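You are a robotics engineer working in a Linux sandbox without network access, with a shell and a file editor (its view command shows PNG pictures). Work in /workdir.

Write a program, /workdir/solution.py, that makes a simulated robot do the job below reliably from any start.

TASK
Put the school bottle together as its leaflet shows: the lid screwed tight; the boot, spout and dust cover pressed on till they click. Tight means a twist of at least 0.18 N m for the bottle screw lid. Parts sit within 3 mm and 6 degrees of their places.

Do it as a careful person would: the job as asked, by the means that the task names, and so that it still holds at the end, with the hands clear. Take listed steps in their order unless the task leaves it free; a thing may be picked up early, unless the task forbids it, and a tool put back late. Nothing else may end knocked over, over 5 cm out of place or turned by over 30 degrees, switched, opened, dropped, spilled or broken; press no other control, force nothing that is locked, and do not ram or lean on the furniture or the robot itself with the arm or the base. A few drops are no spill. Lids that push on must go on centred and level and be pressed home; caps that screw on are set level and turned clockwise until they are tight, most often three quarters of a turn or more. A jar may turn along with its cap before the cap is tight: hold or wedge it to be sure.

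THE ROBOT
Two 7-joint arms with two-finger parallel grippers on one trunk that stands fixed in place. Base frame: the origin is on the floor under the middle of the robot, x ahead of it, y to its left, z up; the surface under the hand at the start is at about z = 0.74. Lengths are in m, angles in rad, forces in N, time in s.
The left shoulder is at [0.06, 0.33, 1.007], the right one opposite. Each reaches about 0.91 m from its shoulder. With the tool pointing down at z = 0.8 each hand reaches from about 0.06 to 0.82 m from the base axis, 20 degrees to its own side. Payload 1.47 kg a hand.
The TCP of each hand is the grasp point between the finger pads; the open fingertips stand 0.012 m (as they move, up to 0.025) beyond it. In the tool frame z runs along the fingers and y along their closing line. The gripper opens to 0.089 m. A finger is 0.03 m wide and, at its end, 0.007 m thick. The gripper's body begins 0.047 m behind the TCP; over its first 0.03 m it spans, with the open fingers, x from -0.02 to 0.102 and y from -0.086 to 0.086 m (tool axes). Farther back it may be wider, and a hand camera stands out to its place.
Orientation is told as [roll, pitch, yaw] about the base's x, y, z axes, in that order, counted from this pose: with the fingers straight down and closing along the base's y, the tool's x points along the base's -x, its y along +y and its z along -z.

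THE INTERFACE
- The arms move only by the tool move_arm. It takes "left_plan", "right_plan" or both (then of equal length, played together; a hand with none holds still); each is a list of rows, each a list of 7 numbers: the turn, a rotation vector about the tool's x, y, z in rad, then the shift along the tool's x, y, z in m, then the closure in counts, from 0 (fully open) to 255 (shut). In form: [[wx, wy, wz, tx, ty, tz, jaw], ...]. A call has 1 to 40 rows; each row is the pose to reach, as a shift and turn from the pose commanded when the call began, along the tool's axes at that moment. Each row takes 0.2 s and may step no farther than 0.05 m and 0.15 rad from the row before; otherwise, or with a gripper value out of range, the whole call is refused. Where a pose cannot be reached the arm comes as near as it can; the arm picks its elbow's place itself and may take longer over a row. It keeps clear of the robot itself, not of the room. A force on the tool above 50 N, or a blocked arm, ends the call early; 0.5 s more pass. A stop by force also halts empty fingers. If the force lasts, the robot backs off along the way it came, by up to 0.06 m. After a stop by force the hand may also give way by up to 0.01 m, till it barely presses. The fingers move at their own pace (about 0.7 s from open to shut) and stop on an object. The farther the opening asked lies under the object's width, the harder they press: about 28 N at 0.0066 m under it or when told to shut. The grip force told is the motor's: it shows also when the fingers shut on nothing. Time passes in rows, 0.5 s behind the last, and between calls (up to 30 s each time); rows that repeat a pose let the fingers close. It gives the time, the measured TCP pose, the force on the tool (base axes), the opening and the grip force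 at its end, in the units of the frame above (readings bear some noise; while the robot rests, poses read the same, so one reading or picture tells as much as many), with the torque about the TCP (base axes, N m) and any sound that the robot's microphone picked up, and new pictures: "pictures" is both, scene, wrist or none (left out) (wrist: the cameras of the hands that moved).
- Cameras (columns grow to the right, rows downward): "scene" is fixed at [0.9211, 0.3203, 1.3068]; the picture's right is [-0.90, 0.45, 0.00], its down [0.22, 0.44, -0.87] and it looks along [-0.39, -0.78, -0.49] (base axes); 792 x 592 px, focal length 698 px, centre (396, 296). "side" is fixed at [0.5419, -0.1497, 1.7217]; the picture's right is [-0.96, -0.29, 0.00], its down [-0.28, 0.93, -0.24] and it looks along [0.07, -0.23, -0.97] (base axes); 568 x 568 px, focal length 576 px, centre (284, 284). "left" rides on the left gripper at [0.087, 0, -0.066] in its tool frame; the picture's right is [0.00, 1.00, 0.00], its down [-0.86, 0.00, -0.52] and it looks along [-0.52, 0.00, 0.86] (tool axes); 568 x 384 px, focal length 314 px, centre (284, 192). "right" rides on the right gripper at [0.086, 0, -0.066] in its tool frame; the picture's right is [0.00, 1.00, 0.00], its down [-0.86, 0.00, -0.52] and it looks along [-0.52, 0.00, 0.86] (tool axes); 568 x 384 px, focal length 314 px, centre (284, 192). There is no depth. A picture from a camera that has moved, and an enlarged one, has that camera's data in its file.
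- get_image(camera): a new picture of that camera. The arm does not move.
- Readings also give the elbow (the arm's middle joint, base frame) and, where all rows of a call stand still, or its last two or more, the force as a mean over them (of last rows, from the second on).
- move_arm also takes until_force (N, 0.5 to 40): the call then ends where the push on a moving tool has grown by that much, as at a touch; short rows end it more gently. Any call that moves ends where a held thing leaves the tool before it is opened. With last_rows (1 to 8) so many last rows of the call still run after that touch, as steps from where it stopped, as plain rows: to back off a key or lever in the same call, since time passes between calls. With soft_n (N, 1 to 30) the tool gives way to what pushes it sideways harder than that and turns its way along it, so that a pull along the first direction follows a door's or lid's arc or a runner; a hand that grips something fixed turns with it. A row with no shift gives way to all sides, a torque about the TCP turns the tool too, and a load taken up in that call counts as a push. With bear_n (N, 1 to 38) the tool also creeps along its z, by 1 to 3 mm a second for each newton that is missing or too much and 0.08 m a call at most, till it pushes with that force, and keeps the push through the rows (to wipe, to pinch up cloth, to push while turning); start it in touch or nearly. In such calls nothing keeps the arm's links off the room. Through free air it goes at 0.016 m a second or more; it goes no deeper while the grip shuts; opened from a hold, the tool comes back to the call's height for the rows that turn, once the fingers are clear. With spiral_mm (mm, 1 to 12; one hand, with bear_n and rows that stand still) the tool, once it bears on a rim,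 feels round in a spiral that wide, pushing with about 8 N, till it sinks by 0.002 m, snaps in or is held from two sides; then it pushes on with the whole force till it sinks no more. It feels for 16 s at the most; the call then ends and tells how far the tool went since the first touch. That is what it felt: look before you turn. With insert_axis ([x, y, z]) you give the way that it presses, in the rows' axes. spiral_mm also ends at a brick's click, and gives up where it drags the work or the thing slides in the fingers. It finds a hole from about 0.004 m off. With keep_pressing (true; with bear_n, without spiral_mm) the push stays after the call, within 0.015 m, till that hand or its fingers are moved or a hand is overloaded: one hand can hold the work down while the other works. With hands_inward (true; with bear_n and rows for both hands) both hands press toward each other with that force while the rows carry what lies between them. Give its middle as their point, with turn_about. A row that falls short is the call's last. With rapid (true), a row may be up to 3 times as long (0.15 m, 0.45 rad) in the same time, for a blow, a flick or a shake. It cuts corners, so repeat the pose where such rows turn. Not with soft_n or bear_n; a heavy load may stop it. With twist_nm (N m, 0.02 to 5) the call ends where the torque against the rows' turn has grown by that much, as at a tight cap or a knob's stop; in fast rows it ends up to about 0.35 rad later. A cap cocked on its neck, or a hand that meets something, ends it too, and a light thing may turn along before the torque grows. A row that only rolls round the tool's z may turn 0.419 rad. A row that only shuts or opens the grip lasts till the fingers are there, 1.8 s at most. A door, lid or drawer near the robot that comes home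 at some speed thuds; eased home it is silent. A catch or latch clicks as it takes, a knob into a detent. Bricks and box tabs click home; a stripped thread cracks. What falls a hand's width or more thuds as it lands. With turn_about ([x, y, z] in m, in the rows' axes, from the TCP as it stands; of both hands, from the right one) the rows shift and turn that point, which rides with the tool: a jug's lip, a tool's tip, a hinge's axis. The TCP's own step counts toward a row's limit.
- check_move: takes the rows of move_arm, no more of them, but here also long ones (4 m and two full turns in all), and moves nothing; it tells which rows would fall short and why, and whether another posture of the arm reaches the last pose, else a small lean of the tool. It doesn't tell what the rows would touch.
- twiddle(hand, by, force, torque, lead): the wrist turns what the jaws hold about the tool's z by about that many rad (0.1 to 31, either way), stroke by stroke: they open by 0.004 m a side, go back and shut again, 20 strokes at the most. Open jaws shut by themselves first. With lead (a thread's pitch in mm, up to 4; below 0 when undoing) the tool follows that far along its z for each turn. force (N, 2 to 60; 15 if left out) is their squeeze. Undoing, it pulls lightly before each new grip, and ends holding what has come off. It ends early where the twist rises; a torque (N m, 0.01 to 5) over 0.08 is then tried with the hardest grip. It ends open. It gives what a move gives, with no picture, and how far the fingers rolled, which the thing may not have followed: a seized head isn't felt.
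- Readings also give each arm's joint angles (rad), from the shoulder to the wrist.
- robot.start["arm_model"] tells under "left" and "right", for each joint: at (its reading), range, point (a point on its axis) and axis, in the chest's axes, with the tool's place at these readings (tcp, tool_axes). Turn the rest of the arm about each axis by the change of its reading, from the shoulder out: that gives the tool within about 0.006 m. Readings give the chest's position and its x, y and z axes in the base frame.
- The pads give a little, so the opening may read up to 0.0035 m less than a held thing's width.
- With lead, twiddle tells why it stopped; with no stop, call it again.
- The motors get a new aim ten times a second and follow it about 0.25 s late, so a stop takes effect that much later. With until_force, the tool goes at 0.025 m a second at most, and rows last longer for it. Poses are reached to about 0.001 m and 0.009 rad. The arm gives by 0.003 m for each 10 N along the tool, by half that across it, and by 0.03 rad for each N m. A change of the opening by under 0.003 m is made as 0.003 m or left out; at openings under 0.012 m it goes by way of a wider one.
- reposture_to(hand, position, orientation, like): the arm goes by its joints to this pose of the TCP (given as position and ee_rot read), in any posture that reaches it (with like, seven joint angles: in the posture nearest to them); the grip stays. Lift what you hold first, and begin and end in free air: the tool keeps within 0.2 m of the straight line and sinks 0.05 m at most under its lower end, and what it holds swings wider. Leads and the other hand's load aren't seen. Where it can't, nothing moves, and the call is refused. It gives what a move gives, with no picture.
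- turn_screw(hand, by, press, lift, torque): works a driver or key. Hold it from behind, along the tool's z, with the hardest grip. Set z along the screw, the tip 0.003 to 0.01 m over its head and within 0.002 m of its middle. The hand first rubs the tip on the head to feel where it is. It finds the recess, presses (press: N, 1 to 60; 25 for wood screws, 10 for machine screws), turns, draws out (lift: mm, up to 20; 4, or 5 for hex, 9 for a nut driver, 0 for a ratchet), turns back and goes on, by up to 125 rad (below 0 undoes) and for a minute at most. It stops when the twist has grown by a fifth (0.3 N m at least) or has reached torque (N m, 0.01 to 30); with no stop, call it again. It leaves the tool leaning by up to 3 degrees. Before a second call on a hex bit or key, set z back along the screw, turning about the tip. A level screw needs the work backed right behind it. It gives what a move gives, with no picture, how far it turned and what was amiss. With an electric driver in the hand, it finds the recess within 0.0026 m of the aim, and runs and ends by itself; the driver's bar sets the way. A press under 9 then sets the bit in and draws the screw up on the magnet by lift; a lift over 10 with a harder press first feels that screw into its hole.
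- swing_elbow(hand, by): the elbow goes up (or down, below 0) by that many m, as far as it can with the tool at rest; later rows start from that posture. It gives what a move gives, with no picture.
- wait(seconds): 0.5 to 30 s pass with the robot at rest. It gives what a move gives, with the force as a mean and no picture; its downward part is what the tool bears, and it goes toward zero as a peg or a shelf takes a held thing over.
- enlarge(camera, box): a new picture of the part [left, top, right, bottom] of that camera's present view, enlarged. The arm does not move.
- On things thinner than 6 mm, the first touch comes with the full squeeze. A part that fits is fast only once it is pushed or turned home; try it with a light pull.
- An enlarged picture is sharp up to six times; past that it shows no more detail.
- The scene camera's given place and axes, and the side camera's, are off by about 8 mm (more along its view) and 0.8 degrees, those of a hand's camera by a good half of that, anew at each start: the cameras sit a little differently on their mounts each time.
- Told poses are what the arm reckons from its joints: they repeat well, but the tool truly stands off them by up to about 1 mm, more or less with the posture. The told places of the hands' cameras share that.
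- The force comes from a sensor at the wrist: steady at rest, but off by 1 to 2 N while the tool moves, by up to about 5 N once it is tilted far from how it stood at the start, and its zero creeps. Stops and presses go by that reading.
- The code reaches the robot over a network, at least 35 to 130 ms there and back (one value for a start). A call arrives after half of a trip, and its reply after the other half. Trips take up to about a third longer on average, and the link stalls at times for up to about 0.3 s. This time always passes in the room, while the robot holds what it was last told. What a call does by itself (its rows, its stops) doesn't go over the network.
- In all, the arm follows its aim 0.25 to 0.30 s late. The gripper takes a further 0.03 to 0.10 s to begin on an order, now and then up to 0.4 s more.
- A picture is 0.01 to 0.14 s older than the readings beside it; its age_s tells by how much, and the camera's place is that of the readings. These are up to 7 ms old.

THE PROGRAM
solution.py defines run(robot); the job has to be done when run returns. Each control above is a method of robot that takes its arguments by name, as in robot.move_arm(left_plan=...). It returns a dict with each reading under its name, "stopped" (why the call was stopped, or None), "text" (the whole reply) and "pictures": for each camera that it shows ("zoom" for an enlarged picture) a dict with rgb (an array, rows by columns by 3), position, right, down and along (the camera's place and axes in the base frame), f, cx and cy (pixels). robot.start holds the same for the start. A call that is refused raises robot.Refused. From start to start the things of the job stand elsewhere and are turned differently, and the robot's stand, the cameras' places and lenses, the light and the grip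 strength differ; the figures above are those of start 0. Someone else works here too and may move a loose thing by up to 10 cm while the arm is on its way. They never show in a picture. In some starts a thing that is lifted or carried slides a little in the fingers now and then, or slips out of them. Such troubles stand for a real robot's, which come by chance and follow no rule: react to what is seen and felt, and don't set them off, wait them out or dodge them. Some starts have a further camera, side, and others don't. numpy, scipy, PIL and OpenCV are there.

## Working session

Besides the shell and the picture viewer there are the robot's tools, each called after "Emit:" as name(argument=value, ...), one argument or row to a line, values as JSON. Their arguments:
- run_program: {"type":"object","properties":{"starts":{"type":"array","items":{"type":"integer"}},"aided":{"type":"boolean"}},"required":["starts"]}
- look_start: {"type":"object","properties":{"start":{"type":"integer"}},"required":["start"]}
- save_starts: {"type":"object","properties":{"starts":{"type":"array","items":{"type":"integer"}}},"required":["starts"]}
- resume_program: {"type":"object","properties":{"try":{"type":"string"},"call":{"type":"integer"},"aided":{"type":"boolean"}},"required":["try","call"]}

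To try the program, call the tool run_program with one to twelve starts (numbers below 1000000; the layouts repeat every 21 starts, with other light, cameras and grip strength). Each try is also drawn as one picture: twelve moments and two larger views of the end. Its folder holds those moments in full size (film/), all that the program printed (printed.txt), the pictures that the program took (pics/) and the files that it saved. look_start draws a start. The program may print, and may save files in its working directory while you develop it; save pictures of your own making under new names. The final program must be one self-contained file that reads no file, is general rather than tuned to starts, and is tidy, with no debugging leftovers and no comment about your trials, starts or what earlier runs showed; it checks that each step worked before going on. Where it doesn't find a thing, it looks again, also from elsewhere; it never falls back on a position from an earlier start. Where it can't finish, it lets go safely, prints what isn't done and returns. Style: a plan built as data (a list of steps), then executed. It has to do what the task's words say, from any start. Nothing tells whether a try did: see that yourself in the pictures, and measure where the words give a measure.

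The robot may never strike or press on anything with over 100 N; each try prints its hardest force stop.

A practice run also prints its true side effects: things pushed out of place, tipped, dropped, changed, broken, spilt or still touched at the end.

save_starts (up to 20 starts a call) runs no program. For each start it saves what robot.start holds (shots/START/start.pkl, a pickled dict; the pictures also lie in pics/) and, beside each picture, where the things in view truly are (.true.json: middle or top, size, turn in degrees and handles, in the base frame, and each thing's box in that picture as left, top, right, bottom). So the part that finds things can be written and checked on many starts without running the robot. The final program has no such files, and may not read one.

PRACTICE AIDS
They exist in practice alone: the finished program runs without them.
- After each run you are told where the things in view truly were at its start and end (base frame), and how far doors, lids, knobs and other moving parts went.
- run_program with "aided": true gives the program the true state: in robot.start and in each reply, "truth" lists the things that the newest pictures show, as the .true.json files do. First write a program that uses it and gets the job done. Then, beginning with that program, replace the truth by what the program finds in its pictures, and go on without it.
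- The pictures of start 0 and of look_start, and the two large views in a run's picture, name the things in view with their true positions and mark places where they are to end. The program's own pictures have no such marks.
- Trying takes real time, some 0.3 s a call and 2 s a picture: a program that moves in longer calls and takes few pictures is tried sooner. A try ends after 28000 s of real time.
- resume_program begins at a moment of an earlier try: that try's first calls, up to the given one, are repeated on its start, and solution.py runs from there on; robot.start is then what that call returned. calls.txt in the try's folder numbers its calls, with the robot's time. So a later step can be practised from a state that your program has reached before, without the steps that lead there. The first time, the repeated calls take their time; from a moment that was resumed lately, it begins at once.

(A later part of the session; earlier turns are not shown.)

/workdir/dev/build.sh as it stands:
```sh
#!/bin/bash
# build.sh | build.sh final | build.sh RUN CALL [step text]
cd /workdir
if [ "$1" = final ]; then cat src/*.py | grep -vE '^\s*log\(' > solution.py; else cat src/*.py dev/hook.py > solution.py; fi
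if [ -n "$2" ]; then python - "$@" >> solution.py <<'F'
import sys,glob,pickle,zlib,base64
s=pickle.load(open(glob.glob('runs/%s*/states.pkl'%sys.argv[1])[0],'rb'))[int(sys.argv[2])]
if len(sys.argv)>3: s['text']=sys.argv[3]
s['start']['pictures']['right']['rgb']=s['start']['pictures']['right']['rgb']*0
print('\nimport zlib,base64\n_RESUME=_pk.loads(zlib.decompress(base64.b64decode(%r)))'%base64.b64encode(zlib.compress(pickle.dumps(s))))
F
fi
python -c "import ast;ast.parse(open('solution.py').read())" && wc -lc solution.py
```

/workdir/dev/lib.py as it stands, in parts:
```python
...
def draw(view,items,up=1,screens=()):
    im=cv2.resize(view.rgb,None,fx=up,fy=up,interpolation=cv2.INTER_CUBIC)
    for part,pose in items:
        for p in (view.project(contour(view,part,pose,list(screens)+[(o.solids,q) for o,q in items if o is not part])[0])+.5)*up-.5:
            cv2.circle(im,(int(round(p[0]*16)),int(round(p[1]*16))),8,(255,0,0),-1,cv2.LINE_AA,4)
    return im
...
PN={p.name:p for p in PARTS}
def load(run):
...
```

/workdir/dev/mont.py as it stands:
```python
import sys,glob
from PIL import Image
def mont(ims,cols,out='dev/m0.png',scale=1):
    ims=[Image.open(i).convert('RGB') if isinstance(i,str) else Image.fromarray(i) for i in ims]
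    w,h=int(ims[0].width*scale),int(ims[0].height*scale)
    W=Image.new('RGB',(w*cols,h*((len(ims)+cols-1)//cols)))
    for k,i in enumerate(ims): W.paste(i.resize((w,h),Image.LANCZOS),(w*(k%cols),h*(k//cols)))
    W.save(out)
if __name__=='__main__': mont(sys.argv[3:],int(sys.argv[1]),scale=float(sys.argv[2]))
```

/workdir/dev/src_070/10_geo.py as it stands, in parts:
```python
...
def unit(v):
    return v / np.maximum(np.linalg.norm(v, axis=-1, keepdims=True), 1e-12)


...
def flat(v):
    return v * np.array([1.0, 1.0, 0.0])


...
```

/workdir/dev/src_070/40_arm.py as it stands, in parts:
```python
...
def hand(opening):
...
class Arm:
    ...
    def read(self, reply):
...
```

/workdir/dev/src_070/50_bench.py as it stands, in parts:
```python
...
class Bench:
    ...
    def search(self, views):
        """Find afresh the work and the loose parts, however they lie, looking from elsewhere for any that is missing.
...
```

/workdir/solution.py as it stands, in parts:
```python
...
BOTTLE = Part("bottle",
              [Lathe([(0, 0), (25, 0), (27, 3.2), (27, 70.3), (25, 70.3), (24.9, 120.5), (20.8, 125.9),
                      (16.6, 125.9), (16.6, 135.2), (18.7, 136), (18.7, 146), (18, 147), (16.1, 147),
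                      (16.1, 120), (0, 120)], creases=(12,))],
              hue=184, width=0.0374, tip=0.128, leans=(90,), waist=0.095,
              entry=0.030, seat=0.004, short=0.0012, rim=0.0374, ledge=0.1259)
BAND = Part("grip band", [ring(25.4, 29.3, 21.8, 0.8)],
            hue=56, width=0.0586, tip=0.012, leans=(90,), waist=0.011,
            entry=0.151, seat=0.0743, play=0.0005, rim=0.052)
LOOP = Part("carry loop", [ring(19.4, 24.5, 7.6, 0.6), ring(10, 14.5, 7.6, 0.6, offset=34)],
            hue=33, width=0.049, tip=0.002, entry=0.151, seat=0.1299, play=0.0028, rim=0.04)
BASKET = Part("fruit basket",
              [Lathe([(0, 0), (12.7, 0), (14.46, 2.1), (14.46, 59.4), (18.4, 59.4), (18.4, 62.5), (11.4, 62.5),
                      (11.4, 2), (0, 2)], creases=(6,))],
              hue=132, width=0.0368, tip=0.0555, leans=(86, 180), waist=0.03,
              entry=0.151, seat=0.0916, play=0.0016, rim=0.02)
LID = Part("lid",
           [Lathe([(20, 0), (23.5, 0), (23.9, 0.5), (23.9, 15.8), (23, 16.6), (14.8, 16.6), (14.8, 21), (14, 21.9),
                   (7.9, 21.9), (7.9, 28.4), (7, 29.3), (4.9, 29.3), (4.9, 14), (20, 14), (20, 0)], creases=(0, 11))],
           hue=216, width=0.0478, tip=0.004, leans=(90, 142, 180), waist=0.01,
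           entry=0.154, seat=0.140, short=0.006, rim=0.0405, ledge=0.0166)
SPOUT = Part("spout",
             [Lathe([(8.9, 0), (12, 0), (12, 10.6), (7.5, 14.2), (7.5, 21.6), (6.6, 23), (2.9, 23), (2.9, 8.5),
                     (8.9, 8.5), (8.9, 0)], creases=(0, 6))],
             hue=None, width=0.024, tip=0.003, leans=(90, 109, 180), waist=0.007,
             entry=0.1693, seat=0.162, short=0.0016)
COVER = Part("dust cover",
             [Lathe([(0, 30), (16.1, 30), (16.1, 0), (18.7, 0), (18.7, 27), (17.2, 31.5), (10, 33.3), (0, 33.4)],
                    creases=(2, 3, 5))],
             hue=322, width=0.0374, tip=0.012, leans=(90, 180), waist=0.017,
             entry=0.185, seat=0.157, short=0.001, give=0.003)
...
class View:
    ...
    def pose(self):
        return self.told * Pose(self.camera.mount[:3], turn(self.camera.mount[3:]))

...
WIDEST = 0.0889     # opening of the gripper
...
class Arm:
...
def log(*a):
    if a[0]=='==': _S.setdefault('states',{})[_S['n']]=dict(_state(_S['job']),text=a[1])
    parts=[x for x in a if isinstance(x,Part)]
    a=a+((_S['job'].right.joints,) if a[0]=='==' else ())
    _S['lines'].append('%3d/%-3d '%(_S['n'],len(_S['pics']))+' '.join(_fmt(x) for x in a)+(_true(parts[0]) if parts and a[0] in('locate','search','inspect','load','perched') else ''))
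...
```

```bash
cd /workdir; cat > dev/chaos.py <<'F'

# practice only: lets go of held parts at random moments, to exercise the recovery
_RNG=np.random.default_rng()
_LEFT={q.name:_RNG.uniform(.03,.42) for q in _RNG.choice([BAND,LOOP,BASKET,LID,SPOUT,COVER,BOTTLE],2,replace=False,p=[.17,.08,.14,.17,.17,.17,.1])}
_play=Arm.play
def _chaos(arm,poses,loaded=False,**o):
    name=arm.held and arm.held.name
    if name in _LEFT and not loaded:
        way=np.cumsum(np.linalg.norm(np.diff([arm.pose.p]+[q.p for q in poses],axis=0),axis=1))
        k=int(np.searchsorted(way,_LEFT[name])); _LEFT[name]-=way[-1]
        if k<len(poses):
            del _LEFT[name]
            if k: _play(arm,poses[:k],**o)
            op=arm.opening; arm.opening=min(WIDEST,arm.held.width+.008); log('LETGO',name,arm.pose)
            _play(arm,[arm.pose]); arm.opening=op; poses=poses[k:]
    _play(arm,poses,loaded,**o)
Arm.play=_chaos
F
dev/build.sh; cat dev/chaos.py >> solution.py
```

```text
 1810 92152 solution.py
```

Emit:
run_program(
  starts=[301,302,303,304,305,306,307,308],
  aided=true,
)

```text
start 301: the program ran to its end; ended at 1363 s after 501 calls; force stops 0; side effects: none; picture: runs/071_start301/film.png
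truly, at the start (base frame, m): bottle boot middle [0.665, -0.422, 0.755], turned -137.0 degrees; grip band middle [0.683, -0.56, 0.751], turned -8.0 degrees; carry loop middle [0.461, -0.488, 0.744], turned -95.0 degrees; fruit basket insert middle [0.74, -0.461, 0.771], turned -46.0 degrees; school bottle middle [0.841, -0.266, 0.813], turned -165.0 degrees; bottle screw lid middle [0.563, -0.435, 0.755], turned -148.0 degrees; drinking spout middle [0.548, -0.264, 0.752], turned -99.0 degrees; dust cover middle [0.61, -0.3, 0.757], turned -116.0 degrees; green felt marker middle [0.302, -0.588, 0.748], turned -41.0 degrees; pink felt marker middle [0.338, -0.624, 0.748], turned -48.0 degrees; purple marker cap middle [0.194, -0.648, 0.759], turned -45.0 degrees; red felt marker middle [0.383, -0.668, 0.748], turned -43.0 degrees; yellow marker cap middle [0.238, -0.691, 0.759], turned -45.0 degrees; blue felt marker middle [0.419, -0.705, 0.748], turned -49.0 degrees; red marker cap middle [0.154, -0.687, 0.759], turned -45.0 degrees; pink marker cap middle [0.198, -0.731, 0.759], turned -45.0 degrees
truly, at the end (base frame, m): bottle boot middle [0.64, -0.18, 0.755], turned -113.0 degrees; grip band middle [0.64, -0.179, 0.825], turned 28.0 degrees; carry loop middle [0.547, -0.286, 0.755], turned -138.0 degrees; fruit basket insert middle [0.74, -0.461, 0.771], turned -46.0 degrees; school bottle middle [0.64, -0.18, 0.818], turned -155.0 degrees; bottle screw lid middle [0.563, -0.435, 0.755], turned -148.0 degrees; drinking spout middle [0.547, -0.26, 0.752], turned -101.0 degrees; dust cover middle [0.612, -0.301, 0.757], turned -116.0 degrees; green felt marker middle [0.302, -0.588, 0.748], turned -41.0 degrees; pink felt marker middle [0.338, -0.624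, 0.748], turned -48.0 degrees; red felt marker middle [0.383, -0.668, 0.748], turned -43.0 degrees; backpack middle [0.632, 0.379, 0.796], turned 135.0 degrees
lay the carry loop round the neck: the carry loop is not where it was
lay the carry loop round the neck: the carry loop has slipped out of the fingers
lay the carry loop round the neck: the carry loop is not where it was
lay the carry loop round the neck: the carry loop is not where it was
lay the carry loop round the neck: the carry loop is not where it was
lay the carry loop round the neck: the carry loop is not where it was
lay the carry loop round the neck: the carry loop is not where it was
lay the carry loop round the neck: the carry loop is not where it was
not done: lay the carry loop round the neck; hang the fruit basket in the mouth; set the lid on the neck; hold the bottle and screw the lid tight; let go of the bottle; set the spout on the lid; press the spout home; set the dust cover over the spout; press the dust cover home; take the hands clear

start 302: the program ran to its end; ended at 1109 s after 663 calls; force stops 0; side effects: none; picture: runs/071_start302/film.png
truly, at the start (base frame, m): bottle boot middle [0.626, -0.382, 0.755], turned -126.0 degrees; grip band middle [0.625, -0.564, 0.751], turned -64.0 degrees; carry loop middle [0.43, -0.38, 0.744], turned -137.0 degrees; fruit basket insert middle [0.777, -0.405, 0.771], turned -72.0 degrees; school bottle middle [0.764, -0.208, 0.813], turned -154.0 degrees; bottle screw lid middle [0.667, -0.461, 0.755], turned -125.0 degrees; drinking spout middle [0.781, -0.289, 0.752], turned -113.0 degrees; dust cover middle [0.71, -0.325, 0.757], turned -122.0 degrees; green felt marker middle [0.302, -0.588, 0.748], turned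 -41.0 degrees; pink felt marker middle [0.338, -0.624, 0.748], turned -48.0 degrees; red felt marker middle [0.383, -0.668, 0.748], turned -43.0 degrees; blue felt marker middle [0.419, -0.705, 0.748], turned -49.0 degrees
truly, at the end (base frame, m): bottle boot middle [0.571, -0.311, 0.755], turned -119.0 degrees; grip band middle [0.571, -0.311, 0.825], turned -41.0 degrees; carry loop middle [0.562, -0.319, 0.873], turned -140.0 degrees; fruit basket insert middle [0.571, -0.31, 0.862], turned -62.0 degrees; school bottle middle [0.571, -0.311, 0.818], turned -167.0 degrees; bottle screw lid middle [0.571, -0.311, 0.895], turned 4.0 degrees; drinking spout middle [0.571, -0.311, 0.914], turned 19.0 degrees; dust cover middle [0.571, -0.311, 0.914], turned -119.0 degrees; green felt marker middle [0.302, -0.588, 0.748], turned -41.0 degrees; packed supply bin middle [0.673, 0.43, 0.906], turned -51.0 degrees; pink felt marker middle [0.338, -0.624, 0.748], turned -48.0 degrees; red felt marker middle [0.383, -0.668, 0.748], turned -43.0 degrees; backpack middle [0.632, 0.379, 0.796], turned 135.0 degrees
set the bottle in the boot: the bottle has slipped out of the fingers
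set the spout on the lid: the spout has slipped out of the fingers
done

start 303: the program ran to its end; ended at 962 s after 577 calls; force stops 0; side effects: none; picture: runs/071_start303/film.png
truly, at the start (base frame, m): bottle boot middle [0.662, -0.44, 0.755], turned -125.0 degrees; grip band middle [0.606, -0.56, 0.751], turned -53.0 degrees; carry loop middle [0.541, -0.381, 0.744], turned -136.0 degrees; fruit basket insert middle [0.778, -0.398, 0.771], turned -71.0 degrees; school bottle middle [0.81, -0.205, 0.813], turned -152.0 degrees; bottle screw lid middle [0.513, -0.481, 0.755], turned -125.0 degrees; drinking spout middle [0.59, -0.258, 0.752], turned -106.0 degrees; dust cover middle [0.631, -0.303, 0.757], turned -148.0 degrees; green felt marker middle [0.302, -0.588, 0.748], turned -41.0 degrees; pink felt marker middle [0.338, -0.624, 0.748], turned -48.0 degrees; red felt marker middle [0.383, -0.668, 0.748], turned -43.0 degrees; purple marker cap middle [0.194, -0.648, 0.759], turned -45.0 degrees; blue felt marker middle [0.419, -0.705, 0.748], turned -49.0 degrees; yellow marker cap middle [0.238, -0.691, 0.759], turned -45.0 degrees; red marker cap middle [0.154, -0.687, 0.759], turned -45.0 degrees
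truly, at the end (base frame, m): bottle boot middle [0.399, -0.4, 0.755], turned -118.0 degrees; grip band middle [0.399, -0.4, 0.825], turned -44.0 degrees; carry loop middle [0.389, -0.406, 0.873], turned -148.0 degrees; fruit basket insert middle [0.399, -0.4, 0.862], turned -71.0 degrees; school bottle middle [0.399, -0.399, 0.817], turned -165.0 degrees; bottle screw lid middle [0.399, -0.399, 0.895], turned 85.0 degrees; drinking spout middle [0.399, -0.399, 0.914], turned -130.0 degrees; dust cover middle [0.399, -0.399, 0.914], turned -164.0 degrees; green felt marker middle [0.302, -0.588, 0.748], turned -41.0 degrees; packed supply bin middle [0.673, 0.43, 0.906], turned -51.0 degrees; pink felt marker middle [0.338, -0.624, 0.748], turned -48.0 degrees; red felt marker middle [0.383, -0.668, 0.748], turned -43.0 degrees; backpack middle [0.632, 0.379, 0.796], turned 135.0 degrees
slide the grip band down the bottle: the grip band has slipped out of the fingers
set the lid on the neck: the lid has slipped out of the fingers
done

start 304: the program ran to its end; ended at 1258 s after 709 calls; force stops 0; side effects: none; picture: runs/071_start304/film.png
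truly, at the start (base frame, m): bottle boot middle [0.662, -0.361, 0.755], turned -124.0 degrees; grip band middle [0.633, -0.599, 0.751], turned -69.0 degrees; carry loop middle [0.515, -0.474, 0.744], turned -111.0 degrees; fruit basket insert middle [0.803, -0.316, 0.771], turned -30.0 degrees; school bottle middle [0.68, -0.173, 0.813], turned -109.0 degrees; bottle screw lid middle [0.582, -0.405, 0.755], turned -150.0 degrees; drinking spout middle [0.748, -0.245, 0.752], turned -132.0 degrees; dust cover middle [0.545, -0.309, 0.757], turned -98.0 degrees; green felt marker middle [0.302, -0.588, 0.748], turned -41.0 degrees; pink felt marker middle [0.338, -0.624, 0.748], turned -48.0 degrees; red felt marker middle [0.383, -0.668, 0.748], turned -43.0 degrees; blue felt marker middle [0.419, -0.705, 0.748], turned -49.0 degrees; yellow marker cap middle [0.238, -0.691, 0.759], turned -45.0 degrees
truly, at the end (base frame, m): bottle boot middle [0.406, -0.406, 0.755], turned -141.0 degrees; grip band middle [0.406, -0.405, 0.825], turned -46.0 degrees; carry loop middle [0.395, -0.408, 0.873], turned -171.0 degrees; fruit basket insert middle [0.407, -0.405, 0.862], turned -46.0 degrees; school bottle middle [0.406, -0.406, 0.818], turned -123.0 degrees; bottle screw lid middle [0.406, -0.406, 0.895], turned 102.0 degrees; drinking spout middle [0.406, -0.406, 0.914], turned -149.0 degrees; dust cover middle [0.406, -0.406, 0.914], turned -113.0 degrees; green felt marker middle [0.302, -0.588, 0.748], turned -41.0 degrees; pink felt marker middle [0.338, -0.624, 0.748], turned -48.0 degrees; red felt marker middle [0.383, -0.668, 0.748], turned -43.0 degrees; backpack middle [0.632, 0.379, 0.796], turned 135.0 degrees
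set the bottle in the boot: the lid is not where it was
set the bottle in the boot: the bottle has slipped out of the fingers
lay the carry loop round the neck: the carry loop has slipped out of the fingers
set the lid on the neck: the lid has slipped out of the fingers
done

start 305: the program ran to its end; ended at 1373 s after 765 calls; force stops 0; side effects: none; picture: runs/071_start305/film.png
truly, at the start (base frame, m): bottle boot middle [0.616, -0.389, 0.755], turned -147.0 degrees; grip band middle [0.565, -0.577, 0.751], turned -17.0 degrees; carry loop middle [0.497, -0.418, 0.744], turned -86.0 degrees; fruit basket insert middle [0.766, -0.275, 0.771], turned -32.0 degrees; school bottle middle [0.687, -0.183, 0.813], turned -118.0 degrees; bottle screw lid middle [0.715, -0.471, 0.755], turned -134.0 degrees; drinking spout middle [0.631, -0.301, 0.752], turned -162.0 degrees; dust cover middle [0.704, -0.298, 0.757], turned -127.0 degrees; green felt marker middle [0.302, -0.588, 0.748], turned -41.0 degrees; pink felt marker middle [0.338, -0.624, 0.748], turned -48.0 degrees; red felt marker middle [0.383, -0.668, 0.748], turned -43.0 degrees; blue felt marker middle [0.419, -0.705, 0.748], turned -49.0 degrees; yellow marker cap middle [0.238, -0.691, 0.759], turned -45.0 degrees; purple marker cap middle [0.194, -0.648, 0.759], turned -45.0 degrees; pink marker cap middle [0.198, -0.731, 0.759], turned -45.0 degrees; red marker cap middle [0.154, -0.687, 0.759], turned -45.0 degrees
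truly, at the end (base frame, m): bottle boot middle [0.378, -0.426, 0.755], turned -142.0 degrees; grip band middle [0.378, -0.426, 0.825], turned -1.0 degrees; carry loop middle [0.367, -0.43, 0.873], turned -158.0 degrees; fruit basket insert middle [0.378, -0.426, 0.862], turned -120.0 degrees; school bottle middle [0.378, -0.426, 0.818], turned -137.0 degrees; bottle screw lid middle [0.378, -0.426, 0.895], turned -117.0 degrees; drinking spout middle [0.378, -0.426, 0.914], turned 170.0 degrees; dust cover middle [0.378, -0.426, 0.914], turned -125.0 degrees; green felt marker middle [0.302, -0.588, 0.748], turned -41.0 degrees; packed supply bin middle [0.673, 0.43, 0.906], turned -51.0 degrees; pink felt marker middle [0.338, -0.624, 0.748], turned -48.0 degrees; red felt marker middle [0.383, -0.668, 0.748], turned -43.0 degrees; backpack middle [0.632, 0.379, 0.796], turned 135.0 degrees
stand the boot on the clear spot: the boot is not where it was
hang the fruit basket in the mouth: the fruit basket has slipped out of the fingers
set the dust cover over the spout: the dust cover has slipped out of the fingers
done

start 306: the program ran to its end; ended at 1463 s after 761 calls; force stops 0; side effects: none; picture: runs/071_start306/film.png
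truly, at the start (base frame, m): bottle boot middle [0.679, -0.376, 0.755], turned -123.0 degrees; grip band middle [0.538, -0.553, 0.751], turned -37.0 degrees; carry loop middle [0.457, -0.41, 0.744], turned -130.0 degrees; fruit basket insert middle [0.773, -0.446, 0.771], turned -54.0 degrees; school bottle middle [0.819, -0.223, 0.813], turned -110.0 degrees; bottle screw lid middle [0.642, -0.464, 0.755], turned -153.0 degrees; drinking spout middle [0.557, -0.22, 0.752], turned -148.0 degrees; dust cover middle [0.507, -0.347, 0.757], turned -163.0 degrees; green felt marker middle [0.302, -0.588, 0.748], turned -41.0 degrees; pink felt marker middle [0.338, -0.624, 0.748], turned -48.0 degrees; red felt marker middle [0.383, -0.668, 0.748], turned -43.0 degrees; blue felt marker middle [0.419, -0.705, 0.748], turned -49.0 degrees; yellow marker cap middle [0.238, -0.691, 0.759], turned -45.0 degrees; purple marker cap middle [0.194, -0.648, 0.759], turned -45.0 degrees
truly, at the end (base frame, m): bottle boot middle [0.388, -0.423, 0.755], turned -134.0 degrees; grip band middle [0.389, -0.423, 0.825], turned -29.0 degrees; carry loop middle [0.394, -0.413, 0.873], turned 61.0 degrees; fruit basket insert middle [0.388, -0.423, 0.862], turned -55.0 degrees; school bottle middle [0.389, -0.423, 0.818], turned -132.0 degrees; bottle screw lid middle [0.389, -0.423, 0.895], turned -32.0 degrees; drinking spout middle [0.389, -0.423, 0.914], turned -177.0 degrees; dust cover middle [0.389, -0.423, 0.914], turned 170.0 degrees; green felt marker middle [0.302, -0.588, 0.748], turned -41.0 degrees; packed supply bin middle [0.673, 0.43, 0.906], turned -51.0 degrees; pink felt marker middle [0.338, -0.624, 0.748], turned -48.0 degrees; red felt marker middle [0.383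, -0.668, 0.748], turned -43.0 degrees; backpack middle [0.632, 0.379, 0.796], turned 135.0 degrees
slide the grip band down the bottle: the grip band has slipped out of the fingers
lay the carry loop round the neck: the carry loop has slipped out of the fingers
set the dust cover over the spout: the dust cover has slipped out of the fingers
set the dust cover over the spout: the hand met something on its way to the dust cover
set the dust cover over the spout: the hand met something on its way to the dust cover
set the dust cover over the spout: the hand met something on its way to the dust cover
set the dust cover over the spout: the hand met something on its way to the dust cover
set the dust cover over the spout: the hand met something on its way to the dust cover
done

start 307: the program ran to its end; ended at 1142 s after 392 calls; force stops 0; side effects: kid band on the floor; picture: runs/071_start307/film.png
truly, at the start (base frame, m): bottle boot middle [0.627, -0.39, 0.755], turned -149.0 degrees; grip band middle [0.525, -0.532, 0.751], turned -40.0 degrees; carry loop middle [0.496, -0.372, 0.744], turned -129.0 degrees; fruit basket insert middle [0.679, -0.339, 0.771], turned -39.0 degrees; school bottle middle [0.817, -0.241, 0.813], turned -101.0 degrees; bottle screw lid middle [0.56, -0.444, 0.755], turned -155.0 degrees; drinking spout middle [0.741, -0.313, 0.752], turned -139.0 degrees; dust cover middle [0.589, -0.252, 0.757], turned -148.0 degrees; green felt marker middle [0.302, -0.588, 0.748], turned -41.0 degrees; pink felt marker middle [0.338, -0.624, 0.748], turned -48.0 degrees; red felt marker middle [0.383, -0.668, 0.748], turned -43.0 degrees; yellow marker cap middle [0.238, -0.691, 0.759], turned -45.0 degrees;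 blue felt marker middle [0.419, -0.705, 0.748], turned -49.0 degrees
truly, at the end (base frame, m): bottle boot middle [0.391, -0.399, 0.755], turned -157.0 degrees; grip band middle [0.204, -0.178, 0.029], turned 157.0 degrees; carry loop middle [0.496, -0.372, 0.744], turned -129.0 degrees; fruit basket insert middle [0.679, -0.339, 0.771], turned -39.0 degrees; school bottle middle [0.391, -0.399, 0.818], turned -103.0 degrees; bottle screw lid middle [0.56, -0.444, 0.755], turned -155.0 degrees; drinking spout middle [0.741, -0.313, 0.752], turned -139.0 degrees; dust cover middle [0.589, -0.252, 0.757], turned -148.0 degrees; green felt marker middle [0.302, -0.588, 0.748], turned -41.0 degrees; packed supply bin middle [0.673, 0.43, 0.906], turned -51.0 degrees; pink felt marker middle [0.338, -0.624, 0.748], turned -48.0 degrees; red felt marker middle [0.383, -0.668, 0.748], turned -43.0 degrees; backpack middle [0.632, 0.379, 0.796], turned 135.0 degrees
slide the grip band down the bottle: the grip band has slipped out of the fingers
slide the grip band down the bottle: the grip band has not been found
slide the grip band down the bottle: the grip band has not been found
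slide the grip band down the bottle: the grip band has not been found
slide the grip band down the bottle: the grip band has not been found
slide the grip band down the bottle: the grip band has not been found
slide the grip band down the bottle: the grip band has not been found
slide the grip band down the bottle: the grip band has not been found
not done: slide the grip band down the bottle; lay the carry loop round the neck; hang the fruit basket in the mouth; set the lid on the neck; hold the bottle and screw the lid tight; let go of the bottle; set the spout on the lid; press the spout home; set the dust cover over the spout; press the dust cover home; take the hands clear

start 308: the program ran to its end; ended at 1133 s after 541 calls; force stops 0; side effects: kid basket on the floor; picture: runs/071_start308/film.png
truly, at the start (base frame, m): bottle boot middle [0.677, -0.374, 0.755], turned -162.0 degrees; grip band middle [0.555, -0.525, 0.751], turned -65.0 degrees; carry loop middle [0.441, -0.43, 0.744], turned -93.0 degrees; fruit basket insert middle [0.807, -0.31, 0.771], turned -69.0 degrees; school bottle middle [0.754, -0.198, 0.813], turned -143.0 degrees; bottle screw lid middle [0.579, -0.435, 0.755], turned -140.0 degrees; drinking spout middle [0.615, -0.312, 0.752], turned -128.0 degrees; dust cover middle [0.523, -0.309, 0.757], turned -155.0 degrees; green felt marker middle [0.302, -0.588, 0.748], turned -41.0 degrees; pink felt marker middle [0.338, -0.624, 0.748], turned -48.0 degrees; red felt marker middle [0.382, -0.669, 0.748], turned -43.0 degrees; purple marker cap middle [0.194, -0.648, 0.759], turned -45.0 degrees; blue felt marker middle [0.419, -0.705, 0.748], turned -49.0 degrees; yellow marker cap middle [0.238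, -0.692, 0.759], turned -45.0 degrees; red marker cap middle [0.154, -0.687, 0.759], turned -45.0 degrees; pink marker cap middle [0.198, -0.731, 0.759], turned -45.0 degrees
truly, at the end (base frame, m): bottle boot middle [0.64, -0.179, 0.755], turned 131.0 degrees; grip band middle [0.64, -0.179, 0.825], turned -30.0 degrees; carry loop middle [0.633, -0.188, 0.873], turned -130.0 degrees; fruit basket insert middle [0.133, 0.238, 0.017], turned -158.0 degrees; school bottle middle [0.64, -0.179, 0.818], turned -139.0 degrees; bottle screw lid middle [0.579, -0.435, 0.755], turned -140.0 degrees; drinking spout middle [0.615, -0.312, 0.752], turned -128.0 degrees; dust cover middle [0.523, -0.309, 0.757], turned -155.0 degrees; green felt marker middle [0.302, -0.588, 0.748], turned -41.0 degrees; packed supply bin middle [0.673, 0.43, 0.906], turned -51.0 degrees; pink felt marker middle [0.338, -0.624, 0.748], turned -48.0 degrees; red felt marker middle [0.382, -0.669, 0.748], turned -43.0 degrees; backpack middle [0.632, 0.379, 0.796], turned 135.0 degrees
hang the fruit basket in the mouth: the fruit basket has slipped out of the fingers
hang the fruit basket in the mouth: the fruit basket is not where it was
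hang the fruit basket in the mouth: the fruit basket has not been found
hang the fruit basket in the mouth: the fruit basket has not been found
hang the fruit basket in the mouth: the fruit basket has not been found
hang the fruit basket in the mouth: the fruit basket has not been found
hang the fruit basket in the mouth: the fruit basket is not where it was
hang the fruit basket in the mouth: the fruit basket is not where it was
not done: hang the fruit basket in the mouth; set the lid on the neck; hold the bottle and screw the lid tight; let go of the bottle; set the spout on the lid; press the spout home; set the dust cover over the spout; press the dust cover home; take the hands clear
```

```bash
cd /workdir; grep -h LETGO runs/071_*/log.txt | wc -l; grep -E "LETGO|spot \[" runs/071_start30[78]/log.txt | grep -v == | cut -c1-110; sed -n '/LETGO dust/,$p' runs/071_start306/log.txt | grep -E 'RETRY|turn dust|search dust|locate dust|lies|grasp|closed' | head -22 | cut -c1-200; grep -E 'search carry|locate carry' runs/071_start301/log.txt | sed -n 4,12p | cut -c1-120; python - <<'F'
import sys; sys.path.insert(0,'dev')
from lib import *
import re
for r in ('057_start2021','057_start3305','057_start4417'):
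    V=load(r); out=[]
    for a,b in zip(V[1:],V[2:]):
        if a.e['held'] and a.e['kind']=='right' and b.e['kind']=='zoom' and a.work in a.places:
            d=a.places[a.work].p-a.places[PN[a.e['held'][0]]].p; out.append('%s %.0f'%(a.e['held'][0][-6:],1e3*d@unit(flat(a.hand.R[:,0]))))
    print(out)
V=load('071_start306'); L=open('runs/071_start306/log.txt').read()
k=int(re.search(r'\d+/(\d+)\s+RETRY the hand met',L).group(1))
W=load('071_start301'); L=open('runs/071_start301/log.txt').read(); q=int(re.findall(r'\d+/(\d+)\s+RETRY the carry loop is not where',L)[1])
mont([draw(v,list(v.places.items())) for v in V[k-2:k+1]+W[q-3:q]],3,scale=.7)
F
```

```text
13
runs/071_start307/log.txt: 14/4   spot [0.39 -0.42 0.74] 0.14
runs/071_start307/log.txt: 21/4   spot [0.39 -0.42 0.74] 0.14
runs/071_start307/log.txt:141/35  LETGO grip band [357.7 -443.3 936.3] lean 179.6
runs/071_start307/log.txt:172/43  spot [0.39 -0.40 0.74] 0.14
runs/071_start308/log.txt: 14/4   spot [0.64 -0.18 0.74] 0.16
runs/071_start308/log.txt: 19/4   spot [0.64 -0.18 0.74] 0.16
runs/071_start308/log.txt:241/52  LETGO fruit basket [600.0 -190.7 1005.9] lean 168.5
504/119 RETRY the dust cover has slipped out of the fingers
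521/123 search dust cover [434.4 -386.2 739.3] 0.71 T[436 -385 740] tilt 0
541/129   lies 0/65:0.98 179/25:0.34 90/174:0.29 90/175:0.28 89/-65:0.31 90/-5:0.21 90/20:0.25 90/-151:0.25
541/129 search dust cover [434.7 -384.8 739.3] 65.82 0.98 T[436 -385 740] tilt 0
541/129 grasp dust cover 0.80 [0.00 -0.30 0.00] 0.43
548/131 locate dust cover [434.2 -385.2 739.3] 0.88 0.98 T[436 -385 740] tilt 0
550/131 RETRY the hand met something on its way to the dust cover
568/135 search dust cover [434.5 -386.0 739.3] 0.69 T[436 -385 740] tilt 0
568/135 grasp dust cover 0.80 [0.00 -0.30 0.00] 0.41
573/137 locate dust cover [434.4 -385.2 739.3] 0.90 0.99 T[436 -385 740] tilt 0
575/137 RETRY the hand met something on its way to the dust cover
593/141 search dust cover [434.2 -386.1 739.3] 0.71 T[436 -385 740] tilt 0
593/141 grasp dust cover 0.80 [-0.00 -0.30 0.00] 0.41
598/143 locate dust cover [434.3 -385.0 739.3] 0.88 0.98 T[436 -385 740] tilt 0
600/143 RETRY the hand met something on its way to the dust cover
618/147 search dust cover [434.4 -386.1 739.3] 0.72 T[436 -385 740] tilt 0
618/147 grasp dust cover 0.80 [0.00 -0.30 0.00] 0.41
623/149 locate dust cover [434.3 -385.1 739.3] 0.88 0.98 T[436 -385 740] tilt 0
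625/149 RETRY the hand met something on its way to the dust cover
643/153 search dust cover [434.4 -386.0 739.3] 0.70 T[436 -385 740] tilt 0
643/153 grasp dust cover 0.80 [0.00 -0.30 0.00] 0.41
648/155 locate dust cover [434.3 -385.5 739.3] 0.86 0.98 T[436 -385 740] tilt 0
196/49  locate carry loop [373.2 -470.9 739.5] 0.61 0.87 T[374 -470 740] tilt 0
222/53  search carry loop [552.7 -276.3 739.5] 0.41 T[556 -278 732] tilt 33
229/55  search carry loop [552.0 -278.3 739.5] 0.42 T[556 -278 732] tilt 33
237/57  search carry loop [552.3 -278.0 739.5] 0.44 T[556 -278 732] tilt 33
247/61  locate carry loop [547.5 -280.7 739.5] 0.70 0.31 T[556 -278 732] tilt 33
253/64  locate carry loop [554.2 -276.7 739.5] 0.54 0.23 T[556 -278 732] tilt 33
271/68  search carry loop [552.3 -275.7 739.5] 0.40 T[556 -278 732] tilt 33
278/70  search carry loop [551.9 -278.1 739.5] 0.41 T[556 -278 732] tilt 33
286/72  search carry loop [552.3 -277.8 739.5] 0.43 T[556 -278 732] tilt 33
['bottle 50', 'p band 39', 'y loop 35', 'basket 45', 'lid 30', 'spout 9', ' cover 21']
['bottle 29', 'p band 40', 'y loop 36', 'basket 24', 'lid 30', 'spout 16', ' cover 16']
['bottle 54', 'p band 40', 'y loop 34', 'basket 39', 'lid 30', 'spout 15', ' cover 14']
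```

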